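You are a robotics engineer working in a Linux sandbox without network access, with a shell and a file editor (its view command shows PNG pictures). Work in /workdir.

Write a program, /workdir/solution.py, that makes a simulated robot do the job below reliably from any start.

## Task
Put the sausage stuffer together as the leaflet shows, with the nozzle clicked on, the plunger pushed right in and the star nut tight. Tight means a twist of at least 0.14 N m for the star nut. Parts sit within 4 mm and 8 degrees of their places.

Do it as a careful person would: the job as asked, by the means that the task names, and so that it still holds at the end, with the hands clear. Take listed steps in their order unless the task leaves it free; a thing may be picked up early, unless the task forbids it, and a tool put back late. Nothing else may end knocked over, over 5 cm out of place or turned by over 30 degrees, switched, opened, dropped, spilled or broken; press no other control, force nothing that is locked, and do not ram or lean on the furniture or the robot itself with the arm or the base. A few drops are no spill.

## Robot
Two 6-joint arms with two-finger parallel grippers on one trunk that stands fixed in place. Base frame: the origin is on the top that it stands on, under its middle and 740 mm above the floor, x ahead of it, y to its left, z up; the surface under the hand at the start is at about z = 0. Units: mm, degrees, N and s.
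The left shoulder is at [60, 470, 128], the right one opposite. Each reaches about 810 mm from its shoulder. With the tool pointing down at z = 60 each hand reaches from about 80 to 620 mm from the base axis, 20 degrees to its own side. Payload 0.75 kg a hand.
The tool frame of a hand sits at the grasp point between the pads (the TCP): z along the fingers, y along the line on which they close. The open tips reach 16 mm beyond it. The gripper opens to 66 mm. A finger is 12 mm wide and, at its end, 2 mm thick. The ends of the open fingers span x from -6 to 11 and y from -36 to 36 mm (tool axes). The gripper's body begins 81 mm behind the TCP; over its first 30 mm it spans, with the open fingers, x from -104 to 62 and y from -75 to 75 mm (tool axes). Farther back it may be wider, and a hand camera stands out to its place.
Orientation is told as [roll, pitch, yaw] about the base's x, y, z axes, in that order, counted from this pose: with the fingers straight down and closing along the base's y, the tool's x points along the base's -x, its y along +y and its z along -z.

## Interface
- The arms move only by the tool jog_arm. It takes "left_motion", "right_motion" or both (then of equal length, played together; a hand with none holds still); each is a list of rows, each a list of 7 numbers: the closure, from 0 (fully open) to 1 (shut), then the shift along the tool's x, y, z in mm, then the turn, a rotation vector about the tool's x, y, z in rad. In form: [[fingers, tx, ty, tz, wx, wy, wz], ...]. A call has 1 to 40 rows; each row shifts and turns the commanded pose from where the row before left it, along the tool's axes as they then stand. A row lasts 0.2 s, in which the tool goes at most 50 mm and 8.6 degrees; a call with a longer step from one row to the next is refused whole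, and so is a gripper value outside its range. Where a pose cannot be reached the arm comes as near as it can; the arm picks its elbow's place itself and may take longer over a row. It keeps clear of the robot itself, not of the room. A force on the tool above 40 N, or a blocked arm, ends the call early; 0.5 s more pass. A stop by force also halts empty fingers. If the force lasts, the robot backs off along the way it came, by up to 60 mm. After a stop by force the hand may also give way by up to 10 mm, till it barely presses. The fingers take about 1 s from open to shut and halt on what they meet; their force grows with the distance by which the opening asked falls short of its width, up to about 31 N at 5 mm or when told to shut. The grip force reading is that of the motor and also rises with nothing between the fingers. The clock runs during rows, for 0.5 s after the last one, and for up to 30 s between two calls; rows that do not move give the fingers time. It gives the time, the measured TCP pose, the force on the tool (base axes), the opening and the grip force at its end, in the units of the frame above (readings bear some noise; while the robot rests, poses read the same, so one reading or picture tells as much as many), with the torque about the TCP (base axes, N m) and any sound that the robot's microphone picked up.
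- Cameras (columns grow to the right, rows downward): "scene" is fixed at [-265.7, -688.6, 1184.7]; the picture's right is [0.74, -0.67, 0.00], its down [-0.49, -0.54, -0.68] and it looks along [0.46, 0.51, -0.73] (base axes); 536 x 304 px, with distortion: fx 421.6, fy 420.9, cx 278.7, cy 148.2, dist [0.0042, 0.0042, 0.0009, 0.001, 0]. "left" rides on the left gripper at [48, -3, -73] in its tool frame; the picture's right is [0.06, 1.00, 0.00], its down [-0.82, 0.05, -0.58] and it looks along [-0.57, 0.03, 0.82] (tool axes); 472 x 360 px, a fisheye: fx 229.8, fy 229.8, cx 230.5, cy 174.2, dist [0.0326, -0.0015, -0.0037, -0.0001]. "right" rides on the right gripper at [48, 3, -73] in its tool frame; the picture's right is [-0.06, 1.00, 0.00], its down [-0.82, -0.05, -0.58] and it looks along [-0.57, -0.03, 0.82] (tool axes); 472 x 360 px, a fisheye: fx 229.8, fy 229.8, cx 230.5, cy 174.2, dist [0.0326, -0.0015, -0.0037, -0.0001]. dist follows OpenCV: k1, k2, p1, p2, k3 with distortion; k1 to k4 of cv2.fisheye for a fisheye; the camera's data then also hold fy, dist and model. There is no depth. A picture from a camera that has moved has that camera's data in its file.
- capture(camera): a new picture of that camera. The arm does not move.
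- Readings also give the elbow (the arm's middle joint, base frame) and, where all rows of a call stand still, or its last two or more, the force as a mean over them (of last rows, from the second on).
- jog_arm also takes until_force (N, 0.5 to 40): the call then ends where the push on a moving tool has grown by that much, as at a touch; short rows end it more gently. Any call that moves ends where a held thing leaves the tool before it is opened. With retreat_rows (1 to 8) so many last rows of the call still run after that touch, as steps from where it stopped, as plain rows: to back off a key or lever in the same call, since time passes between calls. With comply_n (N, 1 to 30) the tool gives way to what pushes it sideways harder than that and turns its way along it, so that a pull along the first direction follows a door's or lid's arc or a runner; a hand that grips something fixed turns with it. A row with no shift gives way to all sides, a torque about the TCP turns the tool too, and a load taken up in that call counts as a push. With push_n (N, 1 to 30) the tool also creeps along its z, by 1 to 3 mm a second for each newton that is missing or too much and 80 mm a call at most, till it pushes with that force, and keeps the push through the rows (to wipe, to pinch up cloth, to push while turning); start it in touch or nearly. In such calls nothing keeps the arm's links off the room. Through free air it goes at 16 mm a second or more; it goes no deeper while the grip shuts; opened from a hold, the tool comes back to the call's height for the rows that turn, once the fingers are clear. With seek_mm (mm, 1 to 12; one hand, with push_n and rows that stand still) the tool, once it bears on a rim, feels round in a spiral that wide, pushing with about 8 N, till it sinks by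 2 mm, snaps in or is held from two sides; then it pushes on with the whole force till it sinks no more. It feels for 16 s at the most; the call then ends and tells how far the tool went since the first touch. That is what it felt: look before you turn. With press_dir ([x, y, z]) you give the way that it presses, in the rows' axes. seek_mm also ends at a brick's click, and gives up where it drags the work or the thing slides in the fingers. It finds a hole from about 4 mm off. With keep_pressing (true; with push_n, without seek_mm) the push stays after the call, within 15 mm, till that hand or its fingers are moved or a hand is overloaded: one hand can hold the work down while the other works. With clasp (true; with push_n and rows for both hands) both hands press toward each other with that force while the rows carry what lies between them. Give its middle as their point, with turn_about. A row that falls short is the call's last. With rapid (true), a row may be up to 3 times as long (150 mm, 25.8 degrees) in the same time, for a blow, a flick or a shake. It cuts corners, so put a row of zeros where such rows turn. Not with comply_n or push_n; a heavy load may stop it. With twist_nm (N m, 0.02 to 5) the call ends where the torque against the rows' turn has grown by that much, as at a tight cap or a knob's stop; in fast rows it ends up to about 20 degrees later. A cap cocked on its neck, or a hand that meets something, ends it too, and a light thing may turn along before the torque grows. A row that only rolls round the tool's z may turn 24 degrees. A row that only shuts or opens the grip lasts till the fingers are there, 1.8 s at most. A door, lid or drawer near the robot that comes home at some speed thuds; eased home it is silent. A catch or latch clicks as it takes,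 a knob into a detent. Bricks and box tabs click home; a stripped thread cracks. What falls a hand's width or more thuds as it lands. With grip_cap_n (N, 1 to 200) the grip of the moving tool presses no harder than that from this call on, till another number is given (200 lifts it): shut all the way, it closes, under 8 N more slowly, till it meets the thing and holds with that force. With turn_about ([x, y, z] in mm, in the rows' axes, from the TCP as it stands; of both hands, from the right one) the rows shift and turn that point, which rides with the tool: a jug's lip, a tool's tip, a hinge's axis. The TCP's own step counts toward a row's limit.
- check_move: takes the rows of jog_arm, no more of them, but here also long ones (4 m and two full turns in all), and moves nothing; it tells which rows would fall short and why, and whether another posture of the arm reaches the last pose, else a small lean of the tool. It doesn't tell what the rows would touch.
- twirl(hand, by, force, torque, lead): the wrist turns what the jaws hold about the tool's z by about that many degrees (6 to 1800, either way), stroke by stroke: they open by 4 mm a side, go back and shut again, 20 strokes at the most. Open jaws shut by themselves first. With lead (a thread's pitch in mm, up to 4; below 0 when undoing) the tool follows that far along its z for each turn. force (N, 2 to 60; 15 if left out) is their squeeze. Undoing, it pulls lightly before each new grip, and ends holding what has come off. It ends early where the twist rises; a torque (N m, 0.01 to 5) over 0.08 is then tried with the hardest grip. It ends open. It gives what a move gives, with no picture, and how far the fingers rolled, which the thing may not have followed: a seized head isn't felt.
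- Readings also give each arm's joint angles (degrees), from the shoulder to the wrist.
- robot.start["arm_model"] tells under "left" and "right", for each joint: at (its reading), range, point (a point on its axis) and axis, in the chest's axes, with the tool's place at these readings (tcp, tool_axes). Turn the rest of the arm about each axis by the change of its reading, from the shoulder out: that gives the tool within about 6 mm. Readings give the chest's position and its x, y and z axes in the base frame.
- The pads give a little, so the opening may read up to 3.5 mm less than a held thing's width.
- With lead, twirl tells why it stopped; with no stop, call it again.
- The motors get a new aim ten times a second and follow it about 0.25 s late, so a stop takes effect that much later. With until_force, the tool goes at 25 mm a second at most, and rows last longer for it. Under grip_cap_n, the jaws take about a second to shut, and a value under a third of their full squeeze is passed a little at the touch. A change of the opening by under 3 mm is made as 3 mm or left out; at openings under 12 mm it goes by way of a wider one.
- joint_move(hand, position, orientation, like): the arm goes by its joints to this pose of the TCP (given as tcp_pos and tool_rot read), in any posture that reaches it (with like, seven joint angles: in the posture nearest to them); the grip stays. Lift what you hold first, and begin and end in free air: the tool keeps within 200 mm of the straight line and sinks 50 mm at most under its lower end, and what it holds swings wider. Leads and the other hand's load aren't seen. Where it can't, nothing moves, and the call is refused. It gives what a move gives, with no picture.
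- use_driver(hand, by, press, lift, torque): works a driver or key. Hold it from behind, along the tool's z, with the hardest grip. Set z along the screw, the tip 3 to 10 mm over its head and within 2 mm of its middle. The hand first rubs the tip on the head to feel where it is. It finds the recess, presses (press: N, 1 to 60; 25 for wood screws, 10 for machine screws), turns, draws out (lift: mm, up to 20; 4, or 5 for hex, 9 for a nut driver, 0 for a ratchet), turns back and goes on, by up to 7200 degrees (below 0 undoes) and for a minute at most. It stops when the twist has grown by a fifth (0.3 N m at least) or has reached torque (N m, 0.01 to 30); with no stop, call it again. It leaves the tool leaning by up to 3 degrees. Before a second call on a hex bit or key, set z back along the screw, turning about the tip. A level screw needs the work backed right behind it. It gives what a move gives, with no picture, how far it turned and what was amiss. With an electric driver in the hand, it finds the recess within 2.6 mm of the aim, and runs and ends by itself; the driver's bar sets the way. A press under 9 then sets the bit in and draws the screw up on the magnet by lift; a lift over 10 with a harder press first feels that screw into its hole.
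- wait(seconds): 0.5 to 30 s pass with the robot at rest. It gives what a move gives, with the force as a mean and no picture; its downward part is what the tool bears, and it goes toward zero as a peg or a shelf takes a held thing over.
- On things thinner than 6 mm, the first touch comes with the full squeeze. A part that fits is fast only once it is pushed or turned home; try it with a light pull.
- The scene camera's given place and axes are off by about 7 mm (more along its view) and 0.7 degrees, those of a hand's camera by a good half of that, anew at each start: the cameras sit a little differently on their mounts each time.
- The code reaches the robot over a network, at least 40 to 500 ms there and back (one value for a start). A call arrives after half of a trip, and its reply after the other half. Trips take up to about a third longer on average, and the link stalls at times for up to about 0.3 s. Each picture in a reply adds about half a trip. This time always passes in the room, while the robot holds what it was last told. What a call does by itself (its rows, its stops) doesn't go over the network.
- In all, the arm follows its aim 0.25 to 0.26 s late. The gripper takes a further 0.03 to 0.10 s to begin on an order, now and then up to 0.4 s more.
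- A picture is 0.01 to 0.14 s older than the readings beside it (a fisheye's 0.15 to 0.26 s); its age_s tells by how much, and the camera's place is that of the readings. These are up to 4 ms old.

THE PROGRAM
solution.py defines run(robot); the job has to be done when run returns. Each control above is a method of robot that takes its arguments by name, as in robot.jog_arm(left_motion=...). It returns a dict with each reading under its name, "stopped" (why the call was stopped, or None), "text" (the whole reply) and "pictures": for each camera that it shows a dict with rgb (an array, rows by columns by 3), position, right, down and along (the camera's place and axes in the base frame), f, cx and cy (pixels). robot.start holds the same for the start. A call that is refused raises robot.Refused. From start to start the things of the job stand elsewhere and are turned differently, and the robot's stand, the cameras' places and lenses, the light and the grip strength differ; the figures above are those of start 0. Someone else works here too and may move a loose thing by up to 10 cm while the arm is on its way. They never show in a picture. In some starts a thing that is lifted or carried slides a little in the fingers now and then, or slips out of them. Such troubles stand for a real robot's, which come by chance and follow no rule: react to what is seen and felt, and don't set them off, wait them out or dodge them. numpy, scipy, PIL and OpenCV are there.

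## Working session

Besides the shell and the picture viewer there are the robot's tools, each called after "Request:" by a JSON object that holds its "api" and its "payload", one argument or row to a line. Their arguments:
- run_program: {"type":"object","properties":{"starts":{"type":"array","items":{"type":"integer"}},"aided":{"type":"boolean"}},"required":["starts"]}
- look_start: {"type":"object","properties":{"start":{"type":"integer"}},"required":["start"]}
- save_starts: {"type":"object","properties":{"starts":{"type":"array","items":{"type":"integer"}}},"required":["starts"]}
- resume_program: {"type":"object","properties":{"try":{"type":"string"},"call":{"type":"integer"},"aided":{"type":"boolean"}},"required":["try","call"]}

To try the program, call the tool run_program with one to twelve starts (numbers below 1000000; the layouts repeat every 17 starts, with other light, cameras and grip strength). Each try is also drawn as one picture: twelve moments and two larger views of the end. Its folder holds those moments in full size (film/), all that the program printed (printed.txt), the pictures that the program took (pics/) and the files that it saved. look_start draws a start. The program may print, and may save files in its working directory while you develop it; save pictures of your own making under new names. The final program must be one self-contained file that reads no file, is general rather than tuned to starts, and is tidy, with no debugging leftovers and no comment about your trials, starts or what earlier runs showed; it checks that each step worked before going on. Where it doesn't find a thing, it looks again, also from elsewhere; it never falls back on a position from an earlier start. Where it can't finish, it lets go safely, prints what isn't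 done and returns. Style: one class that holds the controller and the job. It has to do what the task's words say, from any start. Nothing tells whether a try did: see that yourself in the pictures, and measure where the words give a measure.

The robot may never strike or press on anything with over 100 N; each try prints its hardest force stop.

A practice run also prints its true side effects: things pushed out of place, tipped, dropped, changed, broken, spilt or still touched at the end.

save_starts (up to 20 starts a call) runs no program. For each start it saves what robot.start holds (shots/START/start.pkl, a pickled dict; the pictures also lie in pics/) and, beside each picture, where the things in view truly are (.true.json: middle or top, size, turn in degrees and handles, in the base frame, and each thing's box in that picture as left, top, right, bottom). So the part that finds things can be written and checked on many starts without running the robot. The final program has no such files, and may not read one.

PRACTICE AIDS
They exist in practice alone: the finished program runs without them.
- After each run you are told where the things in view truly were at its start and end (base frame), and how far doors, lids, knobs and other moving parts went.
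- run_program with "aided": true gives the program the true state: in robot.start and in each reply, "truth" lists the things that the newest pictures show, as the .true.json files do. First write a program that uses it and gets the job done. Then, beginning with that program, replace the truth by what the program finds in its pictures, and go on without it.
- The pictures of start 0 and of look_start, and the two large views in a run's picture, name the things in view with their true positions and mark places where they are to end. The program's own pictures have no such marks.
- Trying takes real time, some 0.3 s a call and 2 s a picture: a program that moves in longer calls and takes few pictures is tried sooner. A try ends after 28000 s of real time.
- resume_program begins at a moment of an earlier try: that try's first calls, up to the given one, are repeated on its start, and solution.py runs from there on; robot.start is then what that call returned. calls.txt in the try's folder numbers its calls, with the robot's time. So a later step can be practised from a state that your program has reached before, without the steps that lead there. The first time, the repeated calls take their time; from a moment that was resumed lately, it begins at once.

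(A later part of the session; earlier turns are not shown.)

```bash
cd /workdir; cat tmp/basem.py tmp/partm.py tmp/kin.py tmp/t7.py tmp/v.py tmp/mont.py tmp/crop.py; cat solution.py
```

```text
from geo import *
BP=dict(u0=-162,u1=162,v0=-82,v1=82,zt=14,zb=0,ax=-18,
 fu0=-139,fu1=-131,fw=34,fs=14.5,fz=44,ft=76,fc=3,
 ru0=-21,ru1=-13,rw=45,rs=30,rz=28,rt=68,rc=3,
 gu0=43,gu1=55,gv0=-80,gv1=10,gs=9.5,gz=50,gt=66,gc=2,
 pu=128,pv=50,pr=12,pz=68,fr=17,fh=20,sr=4,sz=88,bi=14,br=6,bh=4)
def cradle(u0,u1,v0,v1,ax,s,zb,z,t,c,counts):
    o=[(v0,zb),(v1,zb),(v1,t),(ax+s+c,t),(ax+s,t-c),(ax+s,z),(ax-s,z),(ax-s,t-c),(ax-s-c,t),(v0,t)]
    p=prism(o,0,u0,u1,'red',counts=counts)
    p.solids=[np.array([[u,*q] for u in(u0,u1) for q in Q]) for Q in([(v0,zb),(v1,zb),(v1,z),(v0,z)],[(v1,z)]+o[2:6],o[6:]+[(v0,z)])]
    return p
def base(P,counts=None,planes=True):
    p=NS(**P); c=iter(counts or [None]*20)
    parts=[box((p.u0,p.v0,p.zb),(p.u1,p.v1,p.zt),'brown',counts=next(c),step=6),
      cradle(p.fu0,p.fu1,p.ax-p.fw,p.ax+p.fw,p.ax,p.fs,p.zt,p.fz,p.ft,p.fc,next(c)),
      cradle(p.ru0,p.ru1,p.ax-p.rw,p.ax+p.rw,p.ax,p.rs,p.zt,p.rz,p.rt,p.rc,next(c)),
      cradle(p.gu0,p.gu1,p.gv0,p.gv1,p.ax,p.gs,p.zt,p.gz,p.gt,p.gc,next(c)),
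      lathe([(p.zt,0),(p.zt,p.fr),(p.fh,p.fr),(p.fh,p.pr),(p.pz,p.pr),(p.pz,0)],2,(p.pu,p.pv),'red',counts=next(c)),
      lathe([(p.pz,p.sr),(p.sz,p.sr),(p.sz,0)],2,(p.pu,p.pv),'steel',counts=next(c),step=2)]
    return model(*parts,planes=planes)
from geo import *
def circ(c,r,n=12): return [(c[0]+r*np.cos(a),c[1]+r*np.sin(a)) for a in np.arange(n)*2*np.pi/n]
def ring(c,r,axis,h,sign,tone,counts=None):
    """rim of a hole in a face whose normal is sign*axis"""
    from geo import _axes
    A=_axes(axis); n=counts[0] if counts else max(12,int(2*np.pi*r/2.5)); a=2*np.pi*(np.arange(n)+.5)/n
    u=np.c_[np.cos(a),np.sin(a),0*a]; z=np.array([0,0,1.])
    E=np.stack(np.broadcast_arrays(np.r_[c,h]+r*u,np.cross(z,u),sign*z,sign*z-.01*u),1)
    return NS(edges=E@A,rings=np.zeros((0,9)),solids=[],tone=tone,counts=[n])
BA=dict(x0=-78,r0=9.5,x1=-76,rs=11.5,xb=-63,rb=13,xb2=-61,rn=11,xf=-50.5,rf=26.5,xc=-48,R=28.5,f0=49,f1=53,RF=33,x9=78,ri=25,rh=8)
def barrel(P,counts=None,planes=True):
    p=NS(**P); c=iter(counts or [None]*20)
    return model(lathe([(p.x0,0),(p.x0,p.r0),(p.x1,p.rs),(p.xb,p.rs),(p.xb,p.rb),(p.xb2,p.rb),(p.xb2,p.rn),(p.xf,p.rn),(p.xf,p.rf),(p.xc,p.R),(p.f0,p.R),(p.f0,p.RF),(p.f1,p.RF),(p.f1,p.R),(p.x9,p.R),(p.x9,0)],0,(0,0),'steel',counts=next(c),step=2.5),
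      ring((0,0),p.ri,0,p.x9,1,'steel',next(c)),ring((0,0),p.rh,0,p.x0,-1,'steel',next(c)),planes=planes)
NO=dict(x0=-42.5,r0=7,x1=0,r1=9.5,x2=20,R=17,x9=42.5,ri=13.5)
def nozzle(P,counts=None,planes=True):
    p=NS(**P); c=iter(counts or [None]*20)
    return model(lathe([(p.x0,0),(p.x0,p.r0),(p.x1,p.r1),(p.x2,p.R),(p.x9,p.R),(p.x9,0)],0,(0,0),'white',counts=next(c),step=2,crease=40),ring((0,0),p.ri,0,p.x9,1,'white',next(c)),planes=planes)
PL=dict(x0=-108,r0=22,x1=-105,R=24,x2=-82,w=8,t=8,b=-8,x9=108,px=96,pr=4,pz=26,pc=23,pr2=2.5)
def plunger(P,counts=None,planes=True):
    p=NS(**P); c=iter(counts or [None]*20)
    return model(lathe([(p.x0,0),(p.x0,p.r0),(p.x1,p.R),(p.x2,p.R),(p.x2,0)],0,(0,0),'cream',counts=next(c),step=2.5),
      box((p.x2,-p.w,p.b),(p.x9,p.w,p.t),'cream',counts=next(c)),lathe([(p.t,p.pr),(p.pc,p.pr),(p.pz,p.pr2),(p.pz,0)],2,(p.px,0),'steel',counts=next(c),step=1.5),planes=planes)
LE=dict(x0=-124.5,c=4,w=12,t=4,x1=64,hw=10,ht=7,x9=124.5,hx=-112.5,hr=4.5,s0=-52,s1=-20,sw=5,hz=0,h0=64)
def lever(P,counts=None,planes=True):
    p=NS(**P); c=iter(counts or [None]*20)
    return model(prism([(p.x0,p.w-p.c),(p.x0,p.c-p.w),(p.x0+p.c,-p.w),(p.x1,-p.w),(p.x1,p.w),(p.x0+p.c,p.w)],2,-p.t,p.t,'red',counts=next(c)),
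      box((p.h0,-p.hw,p.hz-p.ht),(p.x9,p.hw,p.hz+p.ht),'brown',counts=next(c)),ring((p.hx,0),p.hr,2,p.t,1,'red',next(c)),
      prism([(p.s0,-p.sw),(p.s1,-p.sw),(p.s1,p.sw),(p.s0,p.sw)],2,p.t-.01,p.t,'red',counts=next(c),hole=True,step=2),planes=planes)
NU=dict(r=16,a=8,z0=-3,z1=11,rb=8,zb=-11)
def nut(P,counts=None,planes=True):
    p=NS(**P); c=iter(counts or [None]*20)
    o=[(p.r*np.cos(np.radians(60*k+s*p.a)),p.r*np.sin(np.radians(60*k+s*p.a))) for k in range(6) for s in(-1,1)]
    return model(prism(o,2,p.z0,p.z1,'black',counts=next(c),step=2),lathe([(p.zb,0),(p.zb,p.rb),(p.z0,p.rb)],2,(0,0),'black',counts=next(c),step=2),planes=planes)
FI=dict(xa=-.8,xb=8.1,zt=16,yt=0.1,yb=0.8,xc=-21,yc=5.8,xd=20,yd=5.8,xe=23,ye=20.6,z1=-41)
def finger(P,w,counts=None,planes=True):
    p=NS(**P); c=iter(counts or [None]*20); o=[]
    for s in(1,-1):
        f=lambda Q:[(x,s*(y+w/2),z) for x,y,z in Q]
        o.append(loft(f([(p.xa,p.yt,p.zt),(p.xb,p.yt,p.zt),(p.xb,p.yt+p.yb,p.zt),(p.xa,p.yt+p.yb,p.zt)]),f([(p.xc,p.yc,p.z1),(p.xd,p.yd,p.z1),(p.xe,p.ye,p.z1),(p.xc,p.ye,p.z1)]),'black',counts=next(c),step=1.5))
    return model(*o,planes=planes)
from geo import *
R0=np.diag([-1.,1,-1])
def rpy(r,p,y): return Rot.from_euler('xyz',[r,p,y],degrees=True).as_matrix()@R0
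SIDE={'left':-1,'right':1}
LINKS=[((0,0,0),2),((0,0,0),1),((60,0,300),1),((0,0,200),2),((0,0,100),1),((0,0,100),2)]
def chain(h,q):
    s=SIDE[h]; T=frame(p=(60,-470*s,128)); F=[]
    for (p,a),x in zip(LINKS,q):
        T=T@frame(rotvec(np.eye(3)[a]*np.radians(x)*(s if a==2 else 1)),p); F.append(T)
    return F+[T@frame(p=(0,0,99.7))]
def joints(read,h): return np.delete(np.array(read[h+'_joint angles'],float),2)
def tool(read,h): return frame(rpy(*read[h+'_tool_rot']),read[h+'_tcp_pos'])
def gravity(h,F):
    # torque about each joint in N m
    ms=[(1,(15,0,220),0.8),(2,(0,0,100),0.32),(3,(0,0,50),0.41),(4,(0,0,40),0.11),(5,(-10,0,10),0.55)]
    t=np.zeros(6)
    for j in range(6):
        a=F[j][:3,LINKS[j][1]]*(SIDE[h] if LINKS[j][1]==2 else 1)
        for k,c,m in ms:
            if k>=j: t[j]+=a@np.cross(apply(F[k],c)-F[j][:3,3],[0,0,-9.81*m])/1000
    return t
import sys,pickle; sys.path.insert(0,'tmp')
from kin import *; from fit0 import *; from partm import *; from mont import mont
np.set_printoptions(suppress=True,linewidth=200,precision=2)
CAL={'005_start4':dict(b=(-0.61,6.56),left=[-0.18,-0.29,0.79,-0.55,-0.66,-0.2,3.88,2.63,5.37,0.09,0.13,0.06],right=[-0.12,-0.21,0.17,1.2,-1.25,-0.42,0.85,-2.63,2.53,-0.42,0.06,0.03]),
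'005_start6':dict(b=(-7.5,7.5),left=[0.16,-0.09,0.67,-1.85,1.56,1.48,0.46,0.13,3.82,-0.11,0.3,0.13],right=[2.7,0.29,-0.32,-4.78,-0.59,-0.42,6.94,1.48,-1.76,-0.36,-0.42,-0.27])}
def truecam(p,y):
    h=p['cam']; y=np.array(y); q=joints(p['read'],h); Tt=tool(p['read'],h)
    return chain(h,q+y[:6])[-1]@inv(chain(h,q)[-1])@Tt@frame(p=y[6:9])@inv(Tt)@cam_pose(p)@frame(rotvec(np.radians(y[9:12])))
TR={'005_start4':{'stuffer barrel':((100,159,42),-68),'plunger':((123,-172,32),-117),'stuffer lever':((394,-205,6),-175),'sausage nozzle':((195,370,30),-88),'star nut':((376,300,11),18)},
'005_start6':{'stuffer barrel':((224,174,42),-69),'plunger':((223,-130,32),-115),'stuffer lever':((480,-390,8),-141),'sausage nozzle':((268,372,30),-121),'star nut':((458,276,11),172)}}
res={}
for name,build,P,fixed in(('stuffer barrel',barrel,BA,('x0','x9')),('sausage nozzle',nozzle,NO,('x0','x9')),('plunger',plunger,PL,('x0','x9')),('stuffer lever',lever,LE,('x0','x9')),('star nut',nut,NU,('z1','zb','r'))):
    obs=[]; m=build(P); Ws=[]
    for run in CAL:
        L=pickle.load(open(f'runs/{run}/log.pkl','rb')); c,yaw=TR[run][name]; W=frame(rz(yaw),c)
        for p in L:
            if p['tag']!=name: continue
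            C=truecam(p,CAL[run][p['cam']]); prep(p)
            if name=='star nut': pass
            T,q,r=fitpose(m,inv(C)@W,p,sigs=(7,6,5,4,4,3,3,2,2),prior=(5,.02))
            if np.isfinite(q) and q>.3: obs.append([p,T]); Ws.append((W,C))
    P=dict(P); print(name)
    bundle(build,P,[k for k in P if k not in fixed],obs,(3,3,2,2,2,1.5,1.5,1,1,1,1))
    print(np.array([untwist(inv(W)@C@T)*[1,1,1,57,57,57] for (p,T),(W,C) in zip(obs,Ws)]))
    m=build(P); ims=[]
    for p,T in obs:
        c=project(T[:3,3],p); x,y=np.clip([471-c[0],359-c[1]],120,[352,240]).astype(int)
        ims.append(overlay(p,[(m,T)],s=3)[(y-120)*3:(y+120)*3,(x-105)*3:(x+105)*3])
    mont(ims[-6:],f'tmp/p_{name.split()[-1]}.png',3); res[name]=P
pickle.dump(res,open('tmp/parts.pkl','wb'))
import sys,pickle,cv2,numpy as np
sys.path.insert(0,'/workdir/tmp')
from mont import mont
# v.py log out cols scale gamma rot idx...
L=pickle.load(open(sys.argv[1],'rb'))
idx=[int(i) for i in sys.argv[7:]] or range(len(L))
ims=[]
for i in idx:
    im=np.ascontiguousarray(L[i]['rgb'][:,:,::-1])
    if int(sys.argv[6]) and L[i]['cam']!='scene': im=np.ascontiguousarray(im[::-1,::-1])
    cv2.putText(im,f"{i} {L[i].get('tag','')}",(3,12),0,0.4,(0,255,255),1)
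    ims.append(im)
mont(ims,sys.argv[2],int(sys.argv[3]),float(sys.argv[4]),float(sys.argv[5]))
import sys,cv2,numpy as np
def mont(files,out,cols=2,scale=1.0,gamma=1.0):
    ims=[cv2.imread(f) if isinstance(f,str) else f for f in files]
    ims=[cv2.resize(i,None,fx=scale,fy=scale,interpolation=cv2.INTER_CUBIC) for i in ims]
    h=max(i.shape[0] for i in ims); w=max(i.shape[1] for i in ims)
    rows=(len(ims)+cols-1)//cols
    M=np.zeros((rows*h,cols*w,3),np.uint8)
    for k,i in enumerate(ims):
        M[k//cols*h:k//cols*h+i.shape[0],k%cols*w:k%cols*w+i.shape[1]]=i
    if gamma!=1: M=(255*(M/255.)**gamma).astype(np.uint8)
    cv2.imwrite(out,M)
if __name__=='__main__':
    mont(sys.argv[5:],sys.argv[1],int(sys.argv[2]),float(sys.argv[3]),float(sys.argv[4]))
import sys,pickle,cv2,numpy as np
sys.path.insert(0,'/workdir/tmp')
from mont import mont
def crop(im,x0,y0,x1,y1,s,grid=10,gamma=0.8):
    c=im[y0:y1,x0:x1]; c=cv2.resize(c,None,fx=s,fy=s,interpolation=cv2.INTER_CUBIC)
    c=(255*(c/255.)**gamma).astype(np.uint8)
    if grid:
      for x in range(x0-x0%grid+grid,x1,grid):
        X=int((x-x0+.5)*s); cv2.line(c,(X,0),(X,6),(0,255,255),1)
        if x%(2*grid)==0: cv2.putText(c,str(x),(X-12,18),0,0.4,(0,255,255),1)
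      for y in range(y0-y0%grid+grid,y1,grid):
        Y=int((y-y0+.5)*s); cv2.line(c,(0,Y),(6,Y),(0,255,255),1)
        if y%(2*grid)==0: cv2.putText(c,str(y),(8,Y+4),0,0.4,(0,255,255),1)
    return c
def get(log,i,rot=True):
    L=pickle.load(open(log,'rb')); im=L[i]['rgb'][:,:,::-1]
    return np.ascontiguousarray(im[::-1,::-1] if rot else im)
import numpy as np, pickle, time
from scipy.spatial.transform import Rotation as Rot
R0=np.diag([-1.,1,-1])
def rpy(r,p,y): return Rot.from_euler('xyz',[r,p,y],degrees=True).as_matrix()@R0
def to_rpy(R): return Rot.from_matrix(R@R0).as_euler('xyz',degrees=True)
class B:
    def __init__(s,robot):
        s.r=robot; s.last=robot.start; s.grip={'left':0.,'right':0.}; s.n=0; s.log=[]
    def pose(s,h): return np.array(s.last[h+'_tcp_pos'],float), rpy(*s.last[h+'_tool_rot'])
    def rows(s,p0,R0_,p1,R1,g,step=30,ang=7,n=None):
        rv=Rot.from_matrix(R0_.T@R1).as_rotvec()
        n=n or int(max(1,np.ceil(np.linalg.norm(p1-p0)/step),np.ceil(np.degrees(np.linalg.norm(rv))/ang)))
        out=[];R=R0_
        for i in range(n):
            out.append([g,*(R.T@(p1-p0)/n),*(rv/n)]); R=R@Rot.from_rotvec(rv/n).as_matrix()
        return [[float(x) for x in r] for r in out]
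    def jog(s,h,rows,**k):
        s.last=s.r.jog_arm(**{h+'_motion':rows},**k); return s.last
    def go(s,h,p,R,**k):
        p0,Ra=s.pose(h)
        rows=s.rows(p0,Ra,np.array(p,float),R,s.grip[h])
        for i in range(0,len(rows),40): s.jog(h,rows[i:i+40],**k)
        p1,R1=s.pose(h)
        print(h,'go',np.round(p,1),np.round(to_rpy(R),1),'err',np.round(p1-p,1),np.round(np.degrees(Rot.from_matrix(R1@R.T).as_rotvec()),1),s.last['stopped'],'F',s.last[h+'_force'],'J',s.last[h+'_joint angles'],'t',s.last['time_s'])
    def snap(s,cam,tag=''):
        r=s.r.capture(camera=cam)
        d=dict(r['pictures'][cam]); d['cam']=cam; d['tag']=tag; d['read']={k:v for k,v in s.last.items() if k not in('pictures',)}
        d['truth']=r.get('truth')
        s.log.append(d); return d
    def save(s):
        pickle.dump(s.log,open('log.pkl','wb'))
def look_pose(campos,target,roll=0,hand='left'):
    """tool pose with the camera at campos looking at target, tool y level"""
    a=np.array(target,float)-campos; a/=np.linalg.norm(a)
    yaw=np.degrees(np.arctan2(a[1],a[0])); el=np.degrees(np.arctan2(np.hypot(a[0],a[1]),-a[2]))
    R=rpy(0,35-el,yaw)
    return np.array(campos)-R@np.array([48,0,-73.]),R
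def run(robot):
    b=B(robot); rng=np.random.default_rng(1)
    tr={t['name']:t for t in robot.start['truth']}; print(robot.start['truth'])
    x=tr['leaflet']['centre'][0]
    base=np.array([340,40,0]) if x<620 else np.array([440,40,0])
    def view(h,tgt,d,az,el,tag,dyaw=0):
        a=np.array([np.sin(np.radians(el))*np.cos(np.radians(az)),np.sin(np.radians(el))*np.sin(np.radians(az)),-np.cos(np.radians(el))])
        p,R=look_pose(np.array(tgt)-a*d,tgt); R=R@Rot.from_euler('z',dyaw,degrees=True).as_matrix()
        b.go(h,p,R); b.last=robot.wait(seconds=0.5); b.snap(h,tag)
    for h,sg in(('left',1),('right',-1)):
        o='right' if h=='left' else 'left'
        b.go(o,[300,-sg*440,320],rpy(0,0,0))
        for g in (0.25,0.5,0.75,1,0):
            b.grip[h]=g; b.jog(h,[[g,0,0,0,0,0,0]]*5); b.snap(h,'fing')
        for i in range(16):
            tgt=base+[rng.uniform(-60,0),sg*rng.uniform(0,110),40]
            view(h,tgt,rng.uniform(200,300),-sg*rng.uniform(-10,85),rng.uniform(20,55),'base',rng.uniform(-20,20))
        for n in (('stuffer barrel','sausage nozzle','star nut') if h=='left' else ('plunger','stuffer lever')):
            c=np.array(tr[n]['centre'],float); d={'star nut':150,'sausage nozzle':160}.get(n,190)
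            p,_=b.pose(h); b.go(h,[*p[:2],max(p[2],200)],b.pose(h)[1]); b.go(h,[*c[:2],200],rpy(0,0,-sg*30))
            for az,el in((-90,25),(-60,50),(-30,10),(0,45),(50,30)):
                view(h,c+[0,0,10],d,sg*az,el,n)
        p,R=b.pose(h); b.go(h,[*p[:2],250],R)
    b.save()
```

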